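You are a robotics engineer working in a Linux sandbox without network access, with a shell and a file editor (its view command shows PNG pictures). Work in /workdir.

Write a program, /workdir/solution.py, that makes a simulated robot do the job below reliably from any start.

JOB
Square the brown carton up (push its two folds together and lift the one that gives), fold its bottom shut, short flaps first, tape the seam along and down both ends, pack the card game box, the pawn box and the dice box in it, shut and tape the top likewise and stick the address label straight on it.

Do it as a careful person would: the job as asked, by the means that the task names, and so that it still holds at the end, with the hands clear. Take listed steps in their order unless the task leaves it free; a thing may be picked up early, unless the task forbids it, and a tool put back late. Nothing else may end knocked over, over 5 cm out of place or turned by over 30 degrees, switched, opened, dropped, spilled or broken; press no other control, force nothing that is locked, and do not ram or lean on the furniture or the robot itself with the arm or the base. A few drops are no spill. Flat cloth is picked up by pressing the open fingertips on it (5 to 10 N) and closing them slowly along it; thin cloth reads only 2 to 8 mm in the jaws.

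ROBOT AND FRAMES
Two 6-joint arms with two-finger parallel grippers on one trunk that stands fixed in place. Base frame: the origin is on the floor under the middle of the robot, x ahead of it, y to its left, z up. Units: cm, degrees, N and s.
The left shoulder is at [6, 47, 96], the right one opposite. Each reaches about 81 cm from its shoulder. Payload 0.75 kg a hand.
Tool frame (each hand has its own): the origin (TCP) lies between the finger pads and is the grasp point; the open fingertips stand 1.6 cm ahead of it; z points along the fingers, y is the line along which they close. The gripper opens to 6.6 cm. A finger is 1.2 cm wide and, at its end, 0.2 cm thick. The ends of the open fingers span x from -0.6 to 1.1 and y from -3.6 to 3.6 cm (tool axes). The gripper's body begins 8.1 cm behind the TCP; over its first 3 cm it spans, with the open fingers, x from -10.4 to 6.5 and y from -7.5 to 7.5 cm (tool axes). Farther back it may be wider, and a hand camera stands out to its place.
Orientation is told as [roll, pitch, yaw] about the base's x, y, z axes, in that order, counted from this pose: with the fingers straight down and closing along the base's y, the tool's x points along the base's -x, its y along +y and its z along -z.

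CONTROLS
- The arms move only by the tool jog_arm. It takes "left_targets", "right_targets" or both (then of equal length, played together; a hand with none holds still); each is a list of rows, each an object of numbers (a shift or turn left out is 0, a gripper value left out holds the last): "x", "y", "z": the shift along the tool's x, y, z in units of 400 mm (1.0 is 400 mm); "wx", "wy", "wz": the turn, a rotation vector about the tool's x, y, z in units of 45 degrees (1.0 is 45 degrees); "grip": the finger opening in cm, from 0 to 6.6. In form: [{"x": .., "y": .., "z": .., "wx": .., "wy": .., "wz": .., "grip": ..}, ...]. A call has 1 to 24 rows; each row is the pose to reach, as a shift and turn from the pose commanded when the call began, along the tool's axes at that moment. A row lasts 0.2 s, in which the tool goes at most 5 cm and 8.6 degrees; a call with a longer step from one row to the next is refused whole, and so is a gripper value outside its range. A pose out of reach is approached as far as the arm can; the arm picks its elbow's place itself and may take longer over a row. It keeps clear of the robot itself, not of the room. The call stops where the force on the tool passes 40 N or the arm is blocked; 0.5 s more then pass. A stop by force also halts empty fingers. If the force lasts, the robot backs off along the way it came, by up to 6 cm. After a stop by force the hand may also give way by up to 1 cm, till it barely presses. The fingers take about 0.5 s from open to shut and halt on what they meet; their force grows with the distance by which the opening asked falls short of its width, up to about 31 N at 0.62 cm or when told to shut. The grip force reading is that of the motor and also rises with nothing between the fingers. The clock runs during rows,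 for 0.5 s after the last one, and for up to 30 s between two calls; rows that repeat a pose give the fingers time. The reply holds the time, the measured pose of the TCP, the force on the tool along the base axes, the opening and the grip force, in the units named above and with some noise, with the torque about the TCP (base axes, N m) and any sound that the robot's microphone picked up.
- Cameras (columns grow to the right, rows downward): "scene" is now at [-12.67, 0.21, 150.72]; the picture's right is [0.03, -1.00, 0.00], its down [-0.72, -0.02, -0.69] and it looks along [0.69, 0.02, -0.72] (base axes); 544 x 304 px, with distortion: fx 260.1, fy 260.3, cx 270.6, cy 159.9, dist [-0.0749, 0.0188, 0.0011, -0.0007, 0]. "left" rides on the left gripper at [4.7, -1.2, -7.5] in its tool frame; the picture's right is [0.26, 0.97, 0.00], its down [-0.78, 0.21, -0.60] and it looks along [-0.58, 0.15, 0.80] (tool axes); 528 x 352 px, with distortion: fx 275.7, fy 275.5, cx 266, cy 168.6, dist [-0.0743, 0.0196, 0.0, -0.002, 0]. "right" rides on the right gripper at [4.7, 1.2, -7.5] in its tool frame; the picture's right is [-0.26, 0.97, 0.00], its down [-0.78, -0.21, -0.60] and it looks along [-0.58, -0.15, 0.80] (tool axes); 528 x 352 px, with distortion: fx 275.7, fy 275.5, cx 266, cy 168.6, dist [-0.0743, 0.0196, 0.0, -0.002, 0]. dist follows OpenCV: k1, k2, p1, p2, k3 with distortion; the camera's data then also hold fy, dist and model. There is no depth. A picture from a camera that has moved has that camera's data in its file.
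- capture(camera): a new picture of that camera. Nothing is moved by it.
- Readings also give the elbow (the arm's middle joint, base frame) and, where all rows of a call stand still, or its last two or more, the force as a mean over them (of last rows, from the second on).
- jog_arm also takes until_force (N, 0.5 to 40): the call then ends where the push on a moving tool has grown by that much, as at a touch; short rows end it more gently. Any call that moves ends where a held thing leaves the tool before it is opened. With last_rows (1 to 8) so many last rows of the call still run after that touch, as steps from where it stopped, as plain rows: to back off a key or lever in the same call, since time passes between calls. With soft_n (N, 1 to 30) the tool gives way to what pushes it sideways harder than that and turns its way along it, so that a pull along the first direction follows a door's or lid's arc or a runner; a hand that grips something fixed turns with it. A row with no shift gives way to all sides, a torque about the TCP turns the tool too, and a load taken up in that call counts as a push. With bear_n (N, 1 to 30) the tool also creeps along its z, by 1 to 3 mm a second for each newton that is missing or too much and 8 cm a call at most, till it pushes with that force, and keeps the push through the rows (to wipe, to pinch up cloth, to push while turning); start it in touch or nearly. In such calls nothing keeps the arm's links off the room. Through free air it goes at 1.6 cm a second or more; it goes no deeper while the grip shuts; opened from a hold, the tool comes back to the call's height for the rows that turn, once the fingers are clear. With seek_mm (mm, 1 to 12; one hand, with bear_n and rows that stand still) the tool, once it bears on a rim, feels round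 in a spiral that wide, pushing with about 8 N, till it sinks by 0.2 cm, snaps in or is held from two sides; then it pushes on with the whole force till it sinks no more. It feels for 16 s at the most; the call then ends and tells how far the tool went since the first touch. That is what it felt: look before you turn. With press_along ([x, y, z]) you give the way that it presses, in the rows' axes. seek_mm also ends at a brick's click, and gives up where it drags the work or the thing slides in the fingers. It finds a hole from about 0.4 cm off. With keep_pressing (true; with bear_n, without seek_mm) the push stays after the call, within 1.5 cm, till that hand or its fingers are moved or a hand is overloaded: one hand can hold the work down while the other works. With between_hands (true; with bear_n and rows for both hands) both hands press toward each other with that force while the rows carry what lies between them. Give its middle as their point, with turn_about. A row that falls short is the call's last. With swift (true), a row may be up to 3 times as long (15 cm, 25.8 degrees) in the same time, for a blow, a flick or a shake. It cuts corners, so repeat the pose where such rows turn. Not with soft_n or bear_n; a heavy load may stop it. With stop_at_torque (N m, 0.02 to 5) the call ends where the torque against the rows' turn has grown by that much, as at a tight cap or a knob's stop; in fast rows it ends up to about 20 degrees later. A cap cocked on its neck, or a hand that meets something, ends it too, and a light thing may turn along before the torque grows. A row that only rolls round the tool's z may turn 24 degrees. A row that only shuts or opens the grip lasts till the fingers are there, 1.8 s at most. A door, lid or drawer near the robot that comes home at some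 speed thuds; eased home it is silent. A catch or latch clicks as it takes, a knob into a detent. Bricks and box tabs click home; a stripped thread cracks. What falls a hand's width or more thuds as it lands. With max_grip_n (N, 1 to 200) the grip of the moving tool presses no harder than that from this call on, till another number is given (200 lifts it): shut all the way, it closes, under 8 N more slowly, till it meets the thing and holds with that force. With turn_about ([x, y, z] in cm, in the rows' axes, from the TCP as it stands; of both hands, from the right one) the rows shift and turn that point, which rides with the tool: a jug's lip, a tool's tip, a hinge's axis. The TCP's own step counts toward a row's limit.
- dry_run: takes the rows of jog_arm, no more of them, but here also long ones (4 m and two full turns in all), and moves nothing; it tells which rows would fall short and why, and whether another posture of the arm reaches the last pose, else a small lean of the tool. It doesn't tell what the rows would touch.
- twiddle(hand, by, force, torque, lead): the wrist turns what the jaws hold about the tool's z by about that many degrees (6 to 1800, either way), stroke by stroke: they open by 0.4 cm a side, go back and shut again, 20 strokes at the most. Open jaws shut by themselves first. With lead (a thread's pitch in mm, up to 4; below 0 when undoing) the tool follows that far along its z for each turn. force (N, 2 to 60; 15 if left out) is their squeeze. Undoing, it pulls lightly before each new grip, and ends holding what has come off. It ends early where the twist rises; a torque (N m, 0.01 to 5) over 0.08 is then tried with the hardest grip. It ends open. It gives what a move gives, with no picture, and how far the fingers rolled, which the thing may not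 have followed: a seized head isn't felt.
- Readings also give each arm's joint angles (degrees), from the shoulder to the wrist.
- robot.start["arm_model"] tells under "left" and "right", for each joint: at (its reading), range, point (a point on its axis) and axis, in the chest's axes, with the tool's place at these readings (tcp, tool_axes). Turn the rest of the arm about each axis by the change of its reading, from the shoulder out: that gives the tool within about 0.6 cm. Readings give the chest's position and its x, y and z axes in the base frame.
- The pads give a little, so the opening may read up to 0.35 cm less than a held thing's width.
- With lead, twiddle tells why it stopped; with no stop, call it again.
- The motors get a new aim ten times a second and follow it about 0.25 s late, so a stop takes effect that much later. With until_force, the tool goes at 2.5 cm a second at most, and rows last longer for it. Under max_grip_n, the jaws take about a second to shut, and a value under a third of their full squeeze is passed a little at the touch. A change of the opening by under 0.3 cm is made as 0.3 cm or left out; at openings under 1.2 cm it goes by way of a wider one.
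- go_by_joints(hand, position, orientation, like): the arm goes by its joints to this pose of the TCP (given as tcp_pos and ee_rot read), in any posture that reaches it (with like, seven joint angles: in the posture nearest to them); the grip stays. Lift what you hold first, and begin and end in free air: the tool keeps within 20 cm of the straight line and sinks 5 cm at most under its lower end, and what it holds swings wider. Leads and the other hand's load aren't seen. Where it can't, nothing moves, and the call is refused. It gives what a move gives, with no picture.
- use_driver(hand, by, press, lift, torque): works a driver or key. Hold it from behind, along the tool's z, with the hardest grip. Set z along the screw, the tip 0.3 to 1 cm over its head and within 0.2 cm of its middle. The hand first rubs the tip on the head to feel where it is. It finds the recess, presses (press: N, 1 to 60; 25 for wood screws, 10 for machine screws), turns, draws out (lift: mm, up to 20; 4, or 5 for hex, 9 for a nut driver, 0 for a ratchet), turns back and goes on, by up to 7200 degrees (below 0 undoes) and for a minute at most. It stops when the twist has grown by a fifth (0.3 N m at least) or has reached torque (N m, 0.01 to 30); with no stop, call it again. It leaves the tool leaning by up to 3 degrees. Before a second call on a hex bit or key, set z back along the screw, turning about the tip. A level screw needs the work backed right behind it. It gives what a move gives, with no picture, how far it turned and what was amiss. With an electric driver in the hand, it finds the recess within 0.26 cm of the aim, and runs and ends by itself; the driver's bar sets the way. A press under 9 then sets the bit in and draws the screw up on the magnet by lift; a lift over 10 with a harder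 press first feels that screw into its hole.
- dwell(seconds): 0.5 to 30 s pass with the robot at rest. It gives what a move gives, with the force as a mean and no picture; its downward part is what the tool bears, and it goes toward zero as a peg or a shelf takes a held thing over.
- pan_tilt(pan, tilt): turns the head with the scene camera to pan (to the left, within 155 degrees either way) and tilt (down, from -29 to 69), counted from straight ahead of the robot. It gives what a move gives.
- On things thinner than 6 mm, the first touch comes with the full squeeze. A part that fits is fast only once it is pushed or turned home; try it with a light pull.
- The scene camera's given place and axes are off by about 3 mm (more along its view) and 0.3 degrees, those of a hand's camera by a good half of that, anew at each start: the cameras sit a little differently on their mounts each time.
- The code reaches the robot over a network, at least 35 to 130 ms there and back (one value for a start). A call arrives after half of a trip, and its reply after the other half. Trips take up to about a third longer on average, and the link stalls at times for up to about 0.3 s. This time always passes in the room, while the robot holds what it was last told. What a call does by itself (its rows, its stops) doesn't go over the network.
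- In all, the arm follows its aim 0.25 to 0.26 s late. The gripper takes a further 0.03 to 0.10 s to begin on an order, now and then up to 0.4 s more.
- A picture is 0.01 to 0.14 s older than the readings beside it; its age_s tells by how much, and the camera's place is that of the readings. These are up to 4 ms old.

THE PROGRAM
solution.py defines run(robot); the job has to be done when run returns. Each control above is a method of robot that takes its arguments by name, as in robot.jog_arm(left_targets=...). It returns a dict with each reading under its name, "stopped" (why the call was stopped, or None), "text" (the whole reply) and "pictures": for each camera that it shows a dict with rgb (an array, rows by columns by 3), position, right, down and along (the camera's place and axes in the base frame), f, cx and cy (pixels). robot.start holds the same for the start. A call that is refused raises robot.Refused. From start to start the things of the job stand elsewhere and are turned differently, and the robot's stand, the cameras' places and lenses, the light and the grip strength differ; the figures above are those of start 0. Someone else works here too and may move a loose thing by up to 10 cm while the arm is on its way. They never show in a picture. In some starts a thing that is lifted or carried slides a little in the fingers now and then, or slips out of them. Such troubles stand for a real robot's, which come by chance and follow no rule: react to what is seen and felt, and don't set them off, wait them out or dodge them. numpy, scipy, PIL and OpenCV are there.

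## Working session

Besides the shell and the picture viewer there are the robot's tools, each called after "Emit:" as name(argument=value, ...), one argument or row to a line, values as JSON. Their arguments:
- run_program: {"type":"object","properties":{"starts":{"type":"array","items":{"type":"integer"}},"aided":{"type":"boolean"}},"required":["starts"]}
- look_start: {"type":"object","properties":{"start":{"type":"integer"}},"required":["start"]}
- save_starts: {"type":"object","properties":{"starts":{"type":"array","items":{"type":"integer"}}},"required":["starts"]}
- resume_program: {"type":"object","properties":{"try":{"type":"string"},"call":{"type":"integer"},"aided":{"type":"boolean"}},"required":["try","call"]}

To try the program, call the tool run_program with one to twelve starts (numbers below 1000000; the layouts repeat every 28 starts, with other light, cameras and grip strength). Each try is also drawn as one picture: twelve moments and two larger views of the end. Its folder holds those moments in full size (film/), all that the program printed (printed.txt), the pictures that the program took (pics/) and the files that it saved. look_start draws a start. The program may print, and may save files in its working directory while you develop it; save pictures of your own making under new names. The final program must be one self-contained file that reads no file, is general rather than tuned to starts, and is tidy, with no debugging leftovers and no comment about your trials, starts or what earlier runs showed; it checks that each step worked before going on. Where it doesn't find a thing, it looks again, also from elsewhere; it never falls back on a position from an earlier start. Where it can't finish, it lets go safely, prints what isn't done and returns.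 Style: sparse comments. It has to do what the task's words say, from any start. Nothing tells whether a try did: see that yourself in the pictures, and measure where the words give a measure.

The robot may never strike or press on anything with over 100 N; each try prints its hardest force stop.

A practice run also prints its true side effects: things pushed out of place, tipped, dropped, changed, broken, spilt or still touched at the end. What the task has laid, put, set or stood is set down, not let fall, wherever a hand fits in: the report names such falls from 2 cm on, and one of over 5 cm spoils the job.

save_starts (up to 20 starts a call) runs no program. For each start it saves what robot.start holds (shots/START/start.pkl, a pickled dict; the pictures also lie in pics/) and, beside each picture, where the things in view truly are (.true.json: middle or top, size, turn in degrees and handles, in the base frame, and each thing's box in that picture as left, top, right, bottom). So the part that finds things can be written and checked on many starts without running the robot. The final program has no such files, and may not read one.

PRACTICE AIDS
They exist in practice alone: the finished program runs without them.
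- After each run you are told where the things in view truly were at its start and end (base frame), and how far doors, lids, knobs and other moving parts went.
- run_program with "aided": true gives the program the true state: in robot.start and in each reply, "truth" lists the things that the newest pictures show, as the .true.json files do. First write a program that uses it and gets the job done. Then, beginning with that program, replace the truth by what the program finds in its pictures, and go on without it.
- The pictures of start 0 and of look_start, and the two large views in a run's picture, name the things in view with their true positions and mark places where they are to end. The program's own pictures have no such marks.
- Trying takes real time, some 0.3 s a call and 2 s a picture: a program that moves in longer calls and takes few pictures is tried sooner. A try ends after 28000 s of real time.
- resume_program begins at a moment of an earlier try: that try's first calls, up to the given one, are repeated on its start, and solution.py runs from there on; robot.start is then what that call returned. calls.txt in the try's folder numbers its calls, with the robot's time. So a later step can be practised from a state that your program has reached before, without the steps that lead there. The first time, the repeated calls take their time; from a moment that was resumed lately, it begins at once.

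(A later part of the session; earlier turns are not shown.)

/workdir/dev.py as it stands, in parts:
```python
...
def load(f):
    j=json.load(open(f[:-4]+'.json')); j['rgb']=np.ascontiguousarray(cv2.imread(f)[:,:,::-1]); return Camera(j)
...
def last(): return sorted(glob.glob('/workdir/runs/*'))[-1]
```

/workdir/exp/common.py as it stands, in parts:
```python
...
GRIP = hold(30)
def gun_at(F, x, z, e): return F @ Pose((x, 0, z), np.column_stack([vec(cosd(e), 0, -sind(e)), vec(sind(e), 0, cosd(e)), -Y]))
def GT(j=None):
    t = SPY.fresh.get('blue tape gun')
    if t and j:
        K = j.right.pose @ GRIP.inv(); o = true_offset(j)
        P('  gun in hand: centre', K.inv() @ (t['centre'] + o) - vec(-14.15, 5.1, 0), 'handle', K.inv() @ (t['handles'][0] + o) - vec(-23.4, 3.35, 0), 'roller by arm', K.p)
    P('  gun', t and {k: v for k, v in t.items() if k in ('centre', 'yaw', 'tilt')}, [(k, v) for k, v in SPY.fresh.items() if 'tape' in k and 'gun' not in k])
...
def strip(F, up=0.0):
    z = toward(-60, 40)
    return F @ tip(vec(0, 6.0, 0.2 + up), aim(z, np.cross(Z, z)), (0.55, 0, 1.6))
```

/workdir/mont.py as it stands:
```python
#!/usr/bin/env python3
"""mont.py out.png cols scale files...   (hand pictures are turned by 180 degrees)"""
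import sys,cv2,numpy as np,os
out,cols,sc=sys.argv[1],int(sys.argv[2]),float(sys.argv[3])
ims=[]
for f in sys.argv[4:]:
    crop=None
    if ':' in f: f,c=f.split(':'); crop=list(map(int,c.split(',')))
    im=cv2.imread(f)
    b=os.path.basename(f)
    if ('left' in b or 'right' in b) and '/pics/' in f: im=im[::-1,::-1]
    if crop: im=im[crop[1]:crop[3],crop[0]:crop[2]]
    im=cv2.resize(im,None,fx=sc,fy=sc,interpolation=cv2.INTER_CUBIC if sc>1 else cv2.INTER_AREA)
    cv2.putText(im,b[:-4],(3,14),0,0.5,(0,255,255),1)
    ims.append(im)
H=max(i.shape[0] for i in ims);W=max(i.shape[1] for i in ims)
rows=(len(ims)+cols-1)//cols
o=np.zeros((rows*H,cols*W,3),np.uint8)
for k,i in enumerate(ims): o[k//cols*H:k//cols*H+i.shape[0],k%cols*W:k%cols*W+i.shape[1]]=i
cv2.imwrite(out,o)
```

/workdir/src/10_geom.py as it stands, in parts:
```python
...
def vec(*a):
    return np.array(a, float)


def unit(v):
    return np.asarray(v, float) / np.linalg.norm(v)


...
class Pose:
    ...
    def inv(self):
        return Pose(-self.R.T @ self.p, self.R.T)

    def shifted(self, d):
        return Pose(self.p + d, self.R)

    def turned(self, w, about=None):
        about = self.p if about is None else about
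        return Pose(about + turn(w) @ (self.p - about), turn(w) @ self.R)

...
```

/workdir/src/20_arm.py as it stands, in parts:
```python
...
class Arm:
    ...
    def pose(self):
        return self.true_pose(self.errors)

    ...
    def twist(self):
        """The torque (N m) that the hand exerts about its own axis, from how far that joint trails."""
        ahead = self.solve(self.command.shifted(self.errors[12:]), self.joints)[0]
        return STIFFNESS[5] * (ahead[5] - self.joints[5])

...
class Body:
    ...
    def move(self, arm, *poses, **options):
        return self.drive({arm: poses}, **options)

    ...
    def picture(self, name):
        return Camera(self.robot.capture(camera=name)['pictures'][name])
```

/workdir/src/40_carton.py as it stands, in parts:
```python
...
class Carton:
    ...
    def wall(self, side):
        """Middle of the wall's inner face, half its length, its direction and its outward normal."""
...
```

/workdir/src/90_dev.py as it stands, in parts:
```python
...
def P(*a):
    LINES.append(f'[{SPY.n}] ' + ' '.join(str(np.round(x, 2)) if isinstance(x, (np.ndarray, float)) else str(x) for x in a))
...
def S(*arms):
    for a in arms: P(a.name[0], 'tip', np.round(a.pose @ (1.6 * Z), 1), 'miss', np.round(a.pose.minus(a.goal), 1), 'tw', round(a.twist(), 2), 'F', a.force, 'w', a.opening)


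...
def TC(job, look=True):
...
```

```bash
cd /workdir && ./lg; D=$(ls -d runs/* | tail -1); python3 mont.py tmp/m.png 3 1.2 $(ls $D/pics/*.png | tail -4 | head -3)
```

```text
runs/048_start0
[154] r tip [ 42.9 -50.3  86.6] miss [-0.4  0.   0.5  0.2  0.2 -0.1] tw 0.02 F [ 4.6 -0.7 -5.6] w 2.17
[155]   gun in hand: centre [ 0.14  0.08 -0.09] handle [ 0.09  0.04 -0.05] roller by arm [ 59.88 -52.55  78.8 ]
[155]   gun {'centre': [47.0, -48.3, 85.7], 'yaw': 3.0, 'tilt': 30} []
[158] want [16. -2. 90.  0.  0.] roller [ 15.93 -12.86  -2.4 ] tw -0.01 F [-5.04 -2.47 -5.  ] w 2.17 
[159] want [15. -6. 90.  0.  0.] roller [14.89  0.11 -6.43] tw -0.11 F [-4.98 -4.49 -5.1 ] w 2.17 
[162]   C [ 41.8 -14.8  89. ] yaw -21.9 z [-0.  0. -1.] th 87.6 bottom l=94 r=96 f=90 b=90 top r=0 b=0
[162]   gun in hand: centre [ 0.15  0.02 -0.13] handle [ 0.09 -0.01 -0.09] roller by arm [ 55.64 -20.3   87.99]
[162]   gun {'centre': [60.0, -22.3, 102.0], 'yaw': 79.0, 'tilt': 90} []
[164] want [12.8 -6.5 92.   0.   0. ] roller [12.67  0.08 -6.66] tw 0.02 F [ 6.45  4.87 -4.8 ] w 2.17 
[165] want [12.4 -6.5 92.  -3.   0. ] roller [12.38 -0.08 -6.58] tw 0.53 F [10.74  4.66 -4.7 ] w 2.17 
[166] want [12.4 -6.5 92.  -5.   0. ] roller [11.79  0.05 -6.52] tw 0.78 F [10.33  3.53 -3.8 ] w 2.21 
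[167] want [12.4 -6.5 92.  -6.   0. ] roller [11.19  0.12 -6.47] tw 0.84 F [ 9.17  1.87 -5.3 ] w 2.25 
[168] want [12.4 -6.5 92.  -7.   0. ] roller [10.33  0.54 -6.32] tw 0.95 F [11.65  4.81 -3.9 ] w 2.32 
[169] want [12.4 -6.5 92.  -8.   0. ] roller [ 9.87  0.79 -6.22] tw 1.08 F [ 9.96  3.38 -5.3 ] w 2.37 
[170] want [12.4 -6.5 92.  -9.   0. ] roller [ 9.07  1.1  -6.17] tw 1.07 F [ 9.55  3.32 -5.6 ] w 2.44 
[171] want [ 12.4  -6.5  92.  -10.    0. ] roller [ 8.74  1.28 -6.09] tw 1.22 F [10.85  3.84 -4.  ] w 2.45 
[172]   C [ 41.7 -14.8  89. ] yaw -22.0 z [ 0.  0. -1.] th 87.6 bottom l=94 r=96 f=90 b=90 top r=0 b=1
[172]   gun in hand: centre [-0.16  1.04  0.08] handle [ 0.3  -0.69 -0.38] roller by arm [ 50.33 -16.92  87.89]
[172]   gun {'centre': [56.9, -20.0, 101.5], 'yaw': -41.0, 'tilt': 88} []
[174] want [ 12.4  -5.   92.  -10.    0. ] roller [ 8.42  1.38 -4.65] tw 1.05 F [ 7.65  0.82 -7.6 ] w 2.48 
[175] want [ 12.4  -3.5  92.  -10.    0. ] roller [ 8.34  1.35 -3.05] tw 1.11 F [ 8.78  1.5  -8.5 ] w 2.49 rip
[176] want [12.4 -2.  92.  -7.   0. ] roller [ 8.35  1.38 -1.5 ] tw 0.39 F [ 4.97  1.04 -7.  ] w 2.49 
[177] want [ 12.4  -0.5  92.  -10.    0. ] roller [ 8.31  1.36 -0.  ] tw 1.1 F [ 8.56  1.51 -7.7 ] w 2.49 rip
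[178] want [12.4 -0.2 92.  -3.   0. ] roller [10.44  0.51  0.53] tw 0.05 F [ 1.17  0.58 -7.  ] w 2.32 
[179]   C [ 41.7 -14.8  89. ] yaw -21.9 z [-0. -0. -1.] th 87.6 bottom l=94 r=96 f=90 b=90 top l=-0 r=0
[179]   gun in hand: centre [0.22 0.6  0.  ] handle [ 0.34 -0.4  -0.19] roller by arm [ 51.61 -18.27  94.51]
[179]   gun {'centre': [57.4, -20.9, 108.0], 'yaw': -59.0, 'tilt': 88} []
[179] real time 102.69
```

View /workdir/tmp/m.png

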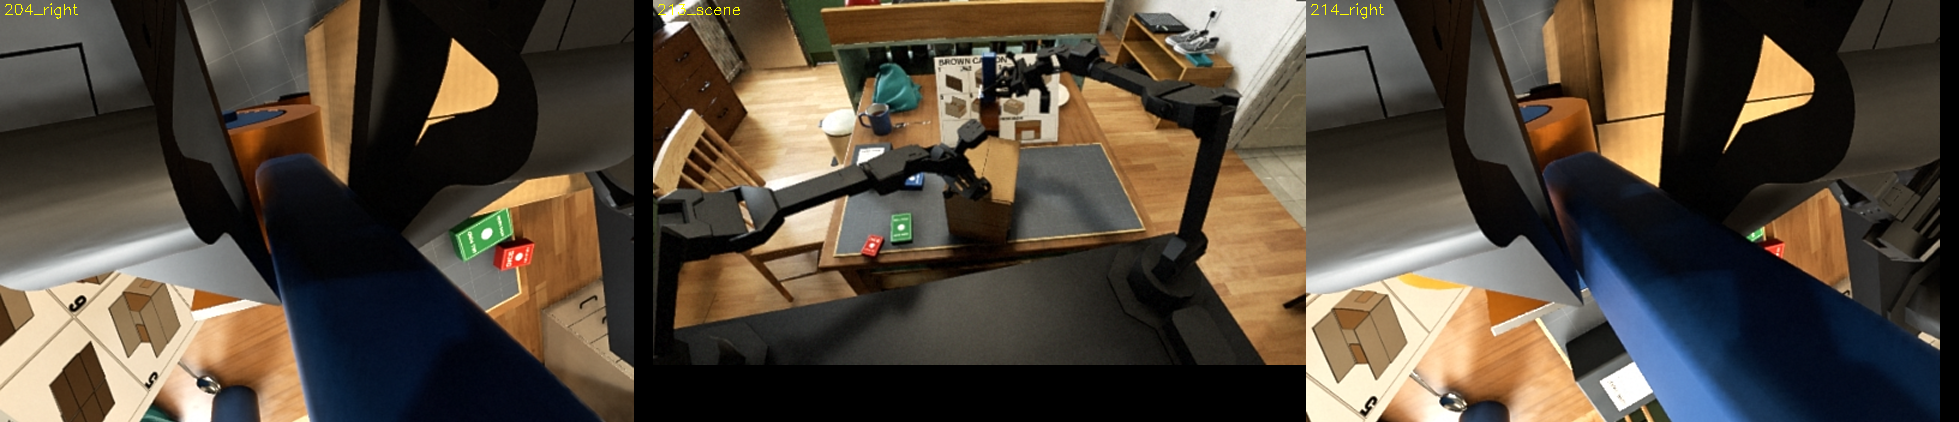

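```bash
cd /workdir
cat >> exp/common.py <<'E'
class Taper:
    def __init__(s, j, F): s.j, s.F, s.R = j, F, j.right; j.__dict__.setdefault('skew', 0.0)
    def held(s, skew=None): return GRIP.turned(-Z * (s.j.skew if skew is None else skew), vec(-19.3, 3.35, 0))
    def gun(s, skew=None): return s.F.inv() @ s.R.pose @ s.held(skew).inv()
    def go(s, x, z, e, fx=0, fz=0, speed=3, feel=None):
        j, R, F = s.j, s.R, s.F
        R.contact = s.held().inv() @ np.zeros(3)
        j.move(R, gun_at(F, x, z, e) @ s.held(), speed=speed, push={R: F.R @ vec(fx, 0, fz)})
        if feel is not None:
            sk = np.arange(-16, 16.1, 0.25)
            j.skew = float(sk[np.argmin([abs(s.gun(k).p[0] - feel) for k in sk])])
        g = s.gun(); ax = R.pose.R[:, 2]
        lev = np.cross(F @ g.p - R.pose.p, F.R @ (unit(vec(fx, 0, fz)) if fx or fz else -X)) @ ax / 100
        grav = np.cross(R.pose.R @ R.load[1], -9.8 * R.load[0] * Z) @ ax / 100
        P(vec(x, z, e, fx, fz), 'is', g.p, 'e', round(np.degrees(np.arctan2(-g.R[2, 0], g.R[0, 0]))), 'skew', j.skew, 'N', round((R.twist() + grav) / lev, 1), 'Fz', R.force[2], 'w', R.opening, SPY.last.get('heard', ''))
E
cat > exp/b.py <<'E'
def experiment(j):
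    L, R = j.left, j.right
    F = j.planned
    t = Taper(j, F); go = t.go
    go(12.9, -6, 102)
    for f in (3, 5, 6, 6.5): go(12.6, -6, 102, -f, 0, feel=12.6)
    for z in (-4.5, -3, -1.5, -0.2): go(12.6, z, 102, -6.5, 0, feel=12.6)
    go(12.6, -0.2, 100, -2.5, 0, feel=12.6); TC(j); GT(j)
    go(10.9, -0.2, 98); go(10.9, 2.1, 95); go(10.9, 1.5, 90); go(10.9, 1.5, 85, 0, -7); go(9, 1.5, 80, -1, -7)
    j.move(L, L.goal.shifted(2 * Z), strip(F, 2), grip=4, speed=10); j.move(L, strip(F), push={L: -12 * Z}, speed=5); S(L); TC(j); GT(j)
    for x in (5, 1, -3, -7, -10.6): go(x, 1.5, 75, -1, -7, speed=4)
    TC(j); GT(j); j.picture('left')
E
./mk exp/b.py 048_start0 162
```

```text
NEAR 183 arms 2.4 d405 gun
NEAR 184 arms 2.4 d405 gun
ok time 34
right [  9. -17.  43.  33.  34. 101.] [ 50.  36. 110.  66.  83. 142.]
left [ 50.  34.  56.   1.  35. -54.] [64. 44. 65. 34. 44. -7.]
```

```bash
cd /workdir && ls && cat exp/common.py && cat exp/b.py
```

```text
__pycache__
dev.py
dry.py
exp
layouts.py
lg
lib.py
mk
mont.py
old
pics
runs
see
shape.py
shots
solution.py
src
start0
t_cal.py
t_fit.py
t_fit2.py
t_grid.py
t_gun.py
tmp
def upright(j):
    """frame on the wall tops, y along the seam"""
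    c = TC(j)
    if isinstance(c, Pose): return c
    return flat_pose(*c.pose.p[:2], wrap(c.pose.yaw + 90, 180), c.pose.p[2] + 4.95)
def toward(az, pitch): return vec(cosd(az) * cosd(pitch), sind(az) * cosd(pitch), -sind(pitch))
def swivel(j, F, G):
    R = j.right
    def at(K, up=0): return K @ tip(vec(-8.2, 0, 5.5 + up), aim(-Z, X))
    way = [at(F, 6), at(F)] + [at(F.toward(G, t).shifted(1.5 * Z)) for t in np.linspace(0, 1, 7)] + [at(G)]
    j.reach(R, way[0], way[1:], grip=4)
    j.move(R, way[1], speed=8); j.grip(R, 0); S(R)
    j.move(R, *way[2:-1], speed=8); S(R); TC(j)
    j.move(R, way[-1], speed=3); j.grip(R, 4)
    j.move(R, at(G, 6), speed=8)
def crease(j, F, s, depth=3.8, to=2.0, hold=10):
    R = j.right
    def at(up): return F @ tip(vec(2.0, s * 9.3, up - 0.3), aim(toward(0, 76), Y))
    j.reach(R, at(10.5), [at(-depth)], grip=6.6)
    j.move(R, at(5), speed=10); j.move(R, at(-depth), speed=6); S(R); TC(j)
    j.grip(R, to); j.robot.dwell(seconds=hold); S(R); TC(j)
    j.grip(R, 6.6); j.move(R, at(10.5), speed=10); TC(j)
def longs(j, F):
    L, R = j.left, j.right
    w = 2.8
    def at(arm, a, off=0.0, up=0, r=6.0, roll=0, w=w):
        s = arm.side
        z = toward(-50, 45) if s > 0 else toward(90, 48)
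        Rt = aim(z, Y)
        if roll: Rt = Pose(R=Rt).toward(Pose(R=aim(z, np.cross(Z, z))), roll).R
        p = vec(-4 if s > 0 else 0, s * (8.2 - r * sind(a) + (0.2 + off) * cosd(a)), r * cosd(a) + (0.2 + off) * sind(a) + up)
        return F @ tip(p, Rt, (0.5 if s > 0 else 0, s * w / 2, 1.6))
    def both(*angles, **k): return {a: [at(a, x, **k) for x in angles] for a in (L, R)}
    for a in (R, L): j.reach(a, at(a, 0, 2, up=5), [at(a, x) for x in (0, 30, 60, 90)], grip=w)
    j.drive(both(0, off=1), speed=8); S(L, R); TC(j)
    for a, h, v in ((8, 1.5, 0), (20, 3, 0.5), (35, 4, 2), (50, 4, 3), (70, 3, 5), (90, 1, 8)):
        if j.drive(both(a), speed=4, firm=True, push={k: F.R @ vec(0, -k.side * h, -v) for k in (L, R)}): break
        P(*[np.round((k.pose.p - k.goal.p) @ F.R, 1) for k in (L, R)], L.strain, R.strain)
        if a in (20, 50, 90): k = TC(j)
def across(j):
    F = upright(j)
    return F if F is j.__dict__.get('planned') and j.__dict__.get('isx') else flat_pose(*F.p[:2], wrap(F.yaw - 90, 180), F.p[2])
def straddle(F, up=0.0, x=-6.0):
    z = toward(-45, 45)
    return F @ tip(vec(x, 0, 0.2 + up), aim(z, np.cross(Z, z)), (0.55, 0, 1.6))
def hold(a): return tip((-18.7, 3.35, -1.7), DOWN).turned(-a * Y, vec(-18.7, 0, -1.3))
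GRIP = hold(30)
def gun_at(F, x, z, e): return F @ Pose((x, 0, z), np.column_stack([vec(cosd(e), 0, -sind(e)), vec(sind(e), 0, cosd(e)), -Y]))
def GT(j=None):
    t = SPY.fresh.get('blue tape gun')
    if t and j:
        K = j.right.pose @ GRIP.inv(); o = true_offset(j)
        P('  gun in hand: centre', K.inv() @ (t['centre'] + o) - vec(-14.15, 5.1, 0), 'handle', K.inv() @ (t['handles'][0] + o) - vec(-23.4, 3.35, 0), 'roller by arm', K.p)
    P('  gun', t and {k: v for k, v in t.items() if k in ('centre', 'yaw', 'tilt')}, [(k, v) for k, v in SPY.fresh.items() if 'tape' in k and 'gun' not in k])
def tipped(G, pitch, roll=0, yaw=0):
    corner = G @ vec(1.0, -0.5, -2.9)
    return G.turned(G.R @ X * roll, corner).turned(G.R @ Y * pitch, corner).turned(Z * yaw, corner)
def take_gun(j):
    R = j.right
    G = j.gun = flat_pose(57.7 + .39, -53.05 + .15, 3.4, 78.8)
    j.reach(R, (G @ hold(0)).shifted(8 * Z), [G @ hold(0)], grip=5.5); j.settle(R)
    j.move(R, G @ hold(0), speed=6); j.grip(R, 0, max_grip_n=12)
    R.load = (0.2, GRIP.inv() @ vec(-15, 4.5, 0))
    j.move(R, *[tipped(G, a) @ hold(a) for a in (10, 20, 30)], speed=6); j.grip(R, 0, max_grip_n=200); S(R); j.picture('scene'); GT(j)
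    j.move(R, *[tipped(G, 30, 45 * t, (-20 - G.yaw) * t) @ GRIP for t in np.linspace(0, 1, 7)[1:]], speed=6, spin=20)
    R.load = (0.35, GRIP.inv() @ vec(-12, 4.5, 0)); R.contact = GRIP.inv() @ np.zeros(3)
def goer(j, F):
    R = j.right
    def go(x, z, e, fx=0, fz=0, speed=3, y=0):
        j.move(R, gun_at(F.shifted(F.R @ Y * y), x, z, e) @ GRIP, speed=speed, push={R: F.R @ vec(fx, 0, fz)})
        P('want', vec(x, z, e, fx, fz), 'roller', F.inv() @ (R.pose @ GRIP.inv()).p, 'tw', R.twist(), 'F', R.force @ F.R, 'w', R.opening, SPY.last.get('heard', ''))
    return go
def strip(F, up=0.0):
    z = toward(-60, 40)
    return F @ tip(vec(0, 6.0, 0.2 + up), aim(z, np.cross(Z, z)), (0.55, 0, 1.6))
class Taper:
    def __init__(s, j, F): s.j, s.F, s.R = j, F, j.right; j.__dict__.setdefault('skew', 0.0)
    def held(s, skew=None): return GRIP.turned(-Z * (s.j.skew if skew is None else skew), vec(-19.3, 3.35, 0))
    def gun(s, skew=None): return s.F.inv() @ s.R.pose @ s.held(skew).inv()
    def go(s, x, z, e, fx=0, fz=0, speed=3, feel=None):
        j, R, F = s.j, s.R, s.F
        R.contact = s.held().inv() @ np.zeros(3)
        j.move(R, gun_at(F, x, z, e) @ s.held(), speed=speed, push={R: F.R @ vec(fx, 0, fz)})
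        if feel is not None:
            sk = np.arange(-16, 16.1, 0.25)
            j.skew = float(sk[np.argmin([abs(s.gun(k).p[0] - feel) for k in sk])])
        g = s.gun(); ax = R.pose.R[:, 2]
        lev = np.cross(F @ g.p - R.pose.p, F.R @ (unit(vec(fx, 0, fz)) if fx or fz else -X)) @ ax / 100
        grav = np.cross(R.pose.R @ R.load[1], -9.8 * R.load[0] * Z) @ ax / 100
        P(vec(x, z, e, fx, fz), 'is', g.p, 'e', round(np.degrees(np.arctan2(-g.R[2, 0], g.R[0, 0]))), 'skew', j.skew, 'N', round((R.twist() + grav) / lev, 1), 'Fz', R.force[2], 'w', R.opening, SPY.last.get('heard', ''))
def experiment(j):
    L, R = j.left, j.right
    F = j.planned
    t = Taper(j, F); go = t.go
    go(12.9, -6, 102)
    for f in (3, 5, 6, 6.5): go(12.6, -6, 102, -f, 0, feel=12.6)
    for z in (-4.5, -3, -1.5, -0.2): go(12.6, z, 102, -6.5, 0, feel=12.6)
    go(12.6, -0.2, 100, -2.5, 0, feel=12.6); TC(j); GT(j)
    go(10.9, -0.2, 98); go(10.9, 2.1, 95); go(10.9, 1.5, 90); go(10.9, 1.5, 85, 0, -7); go(9, 1.5, 80, -1, -7)
    j.move(L, L.goal.shifted(2 * Z), strip(F, 2), grip=4, speed=10); j.move(L, strip(F), push={L: -12 * Z}, speed=5); S(L); TC(j); GT(j)
    for x in (5, 1, -3, -7, -10.6): go(x, 1.5, 75, -1, -7, speed=4)
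    TC(j); GT(j); j.picture('left')
```

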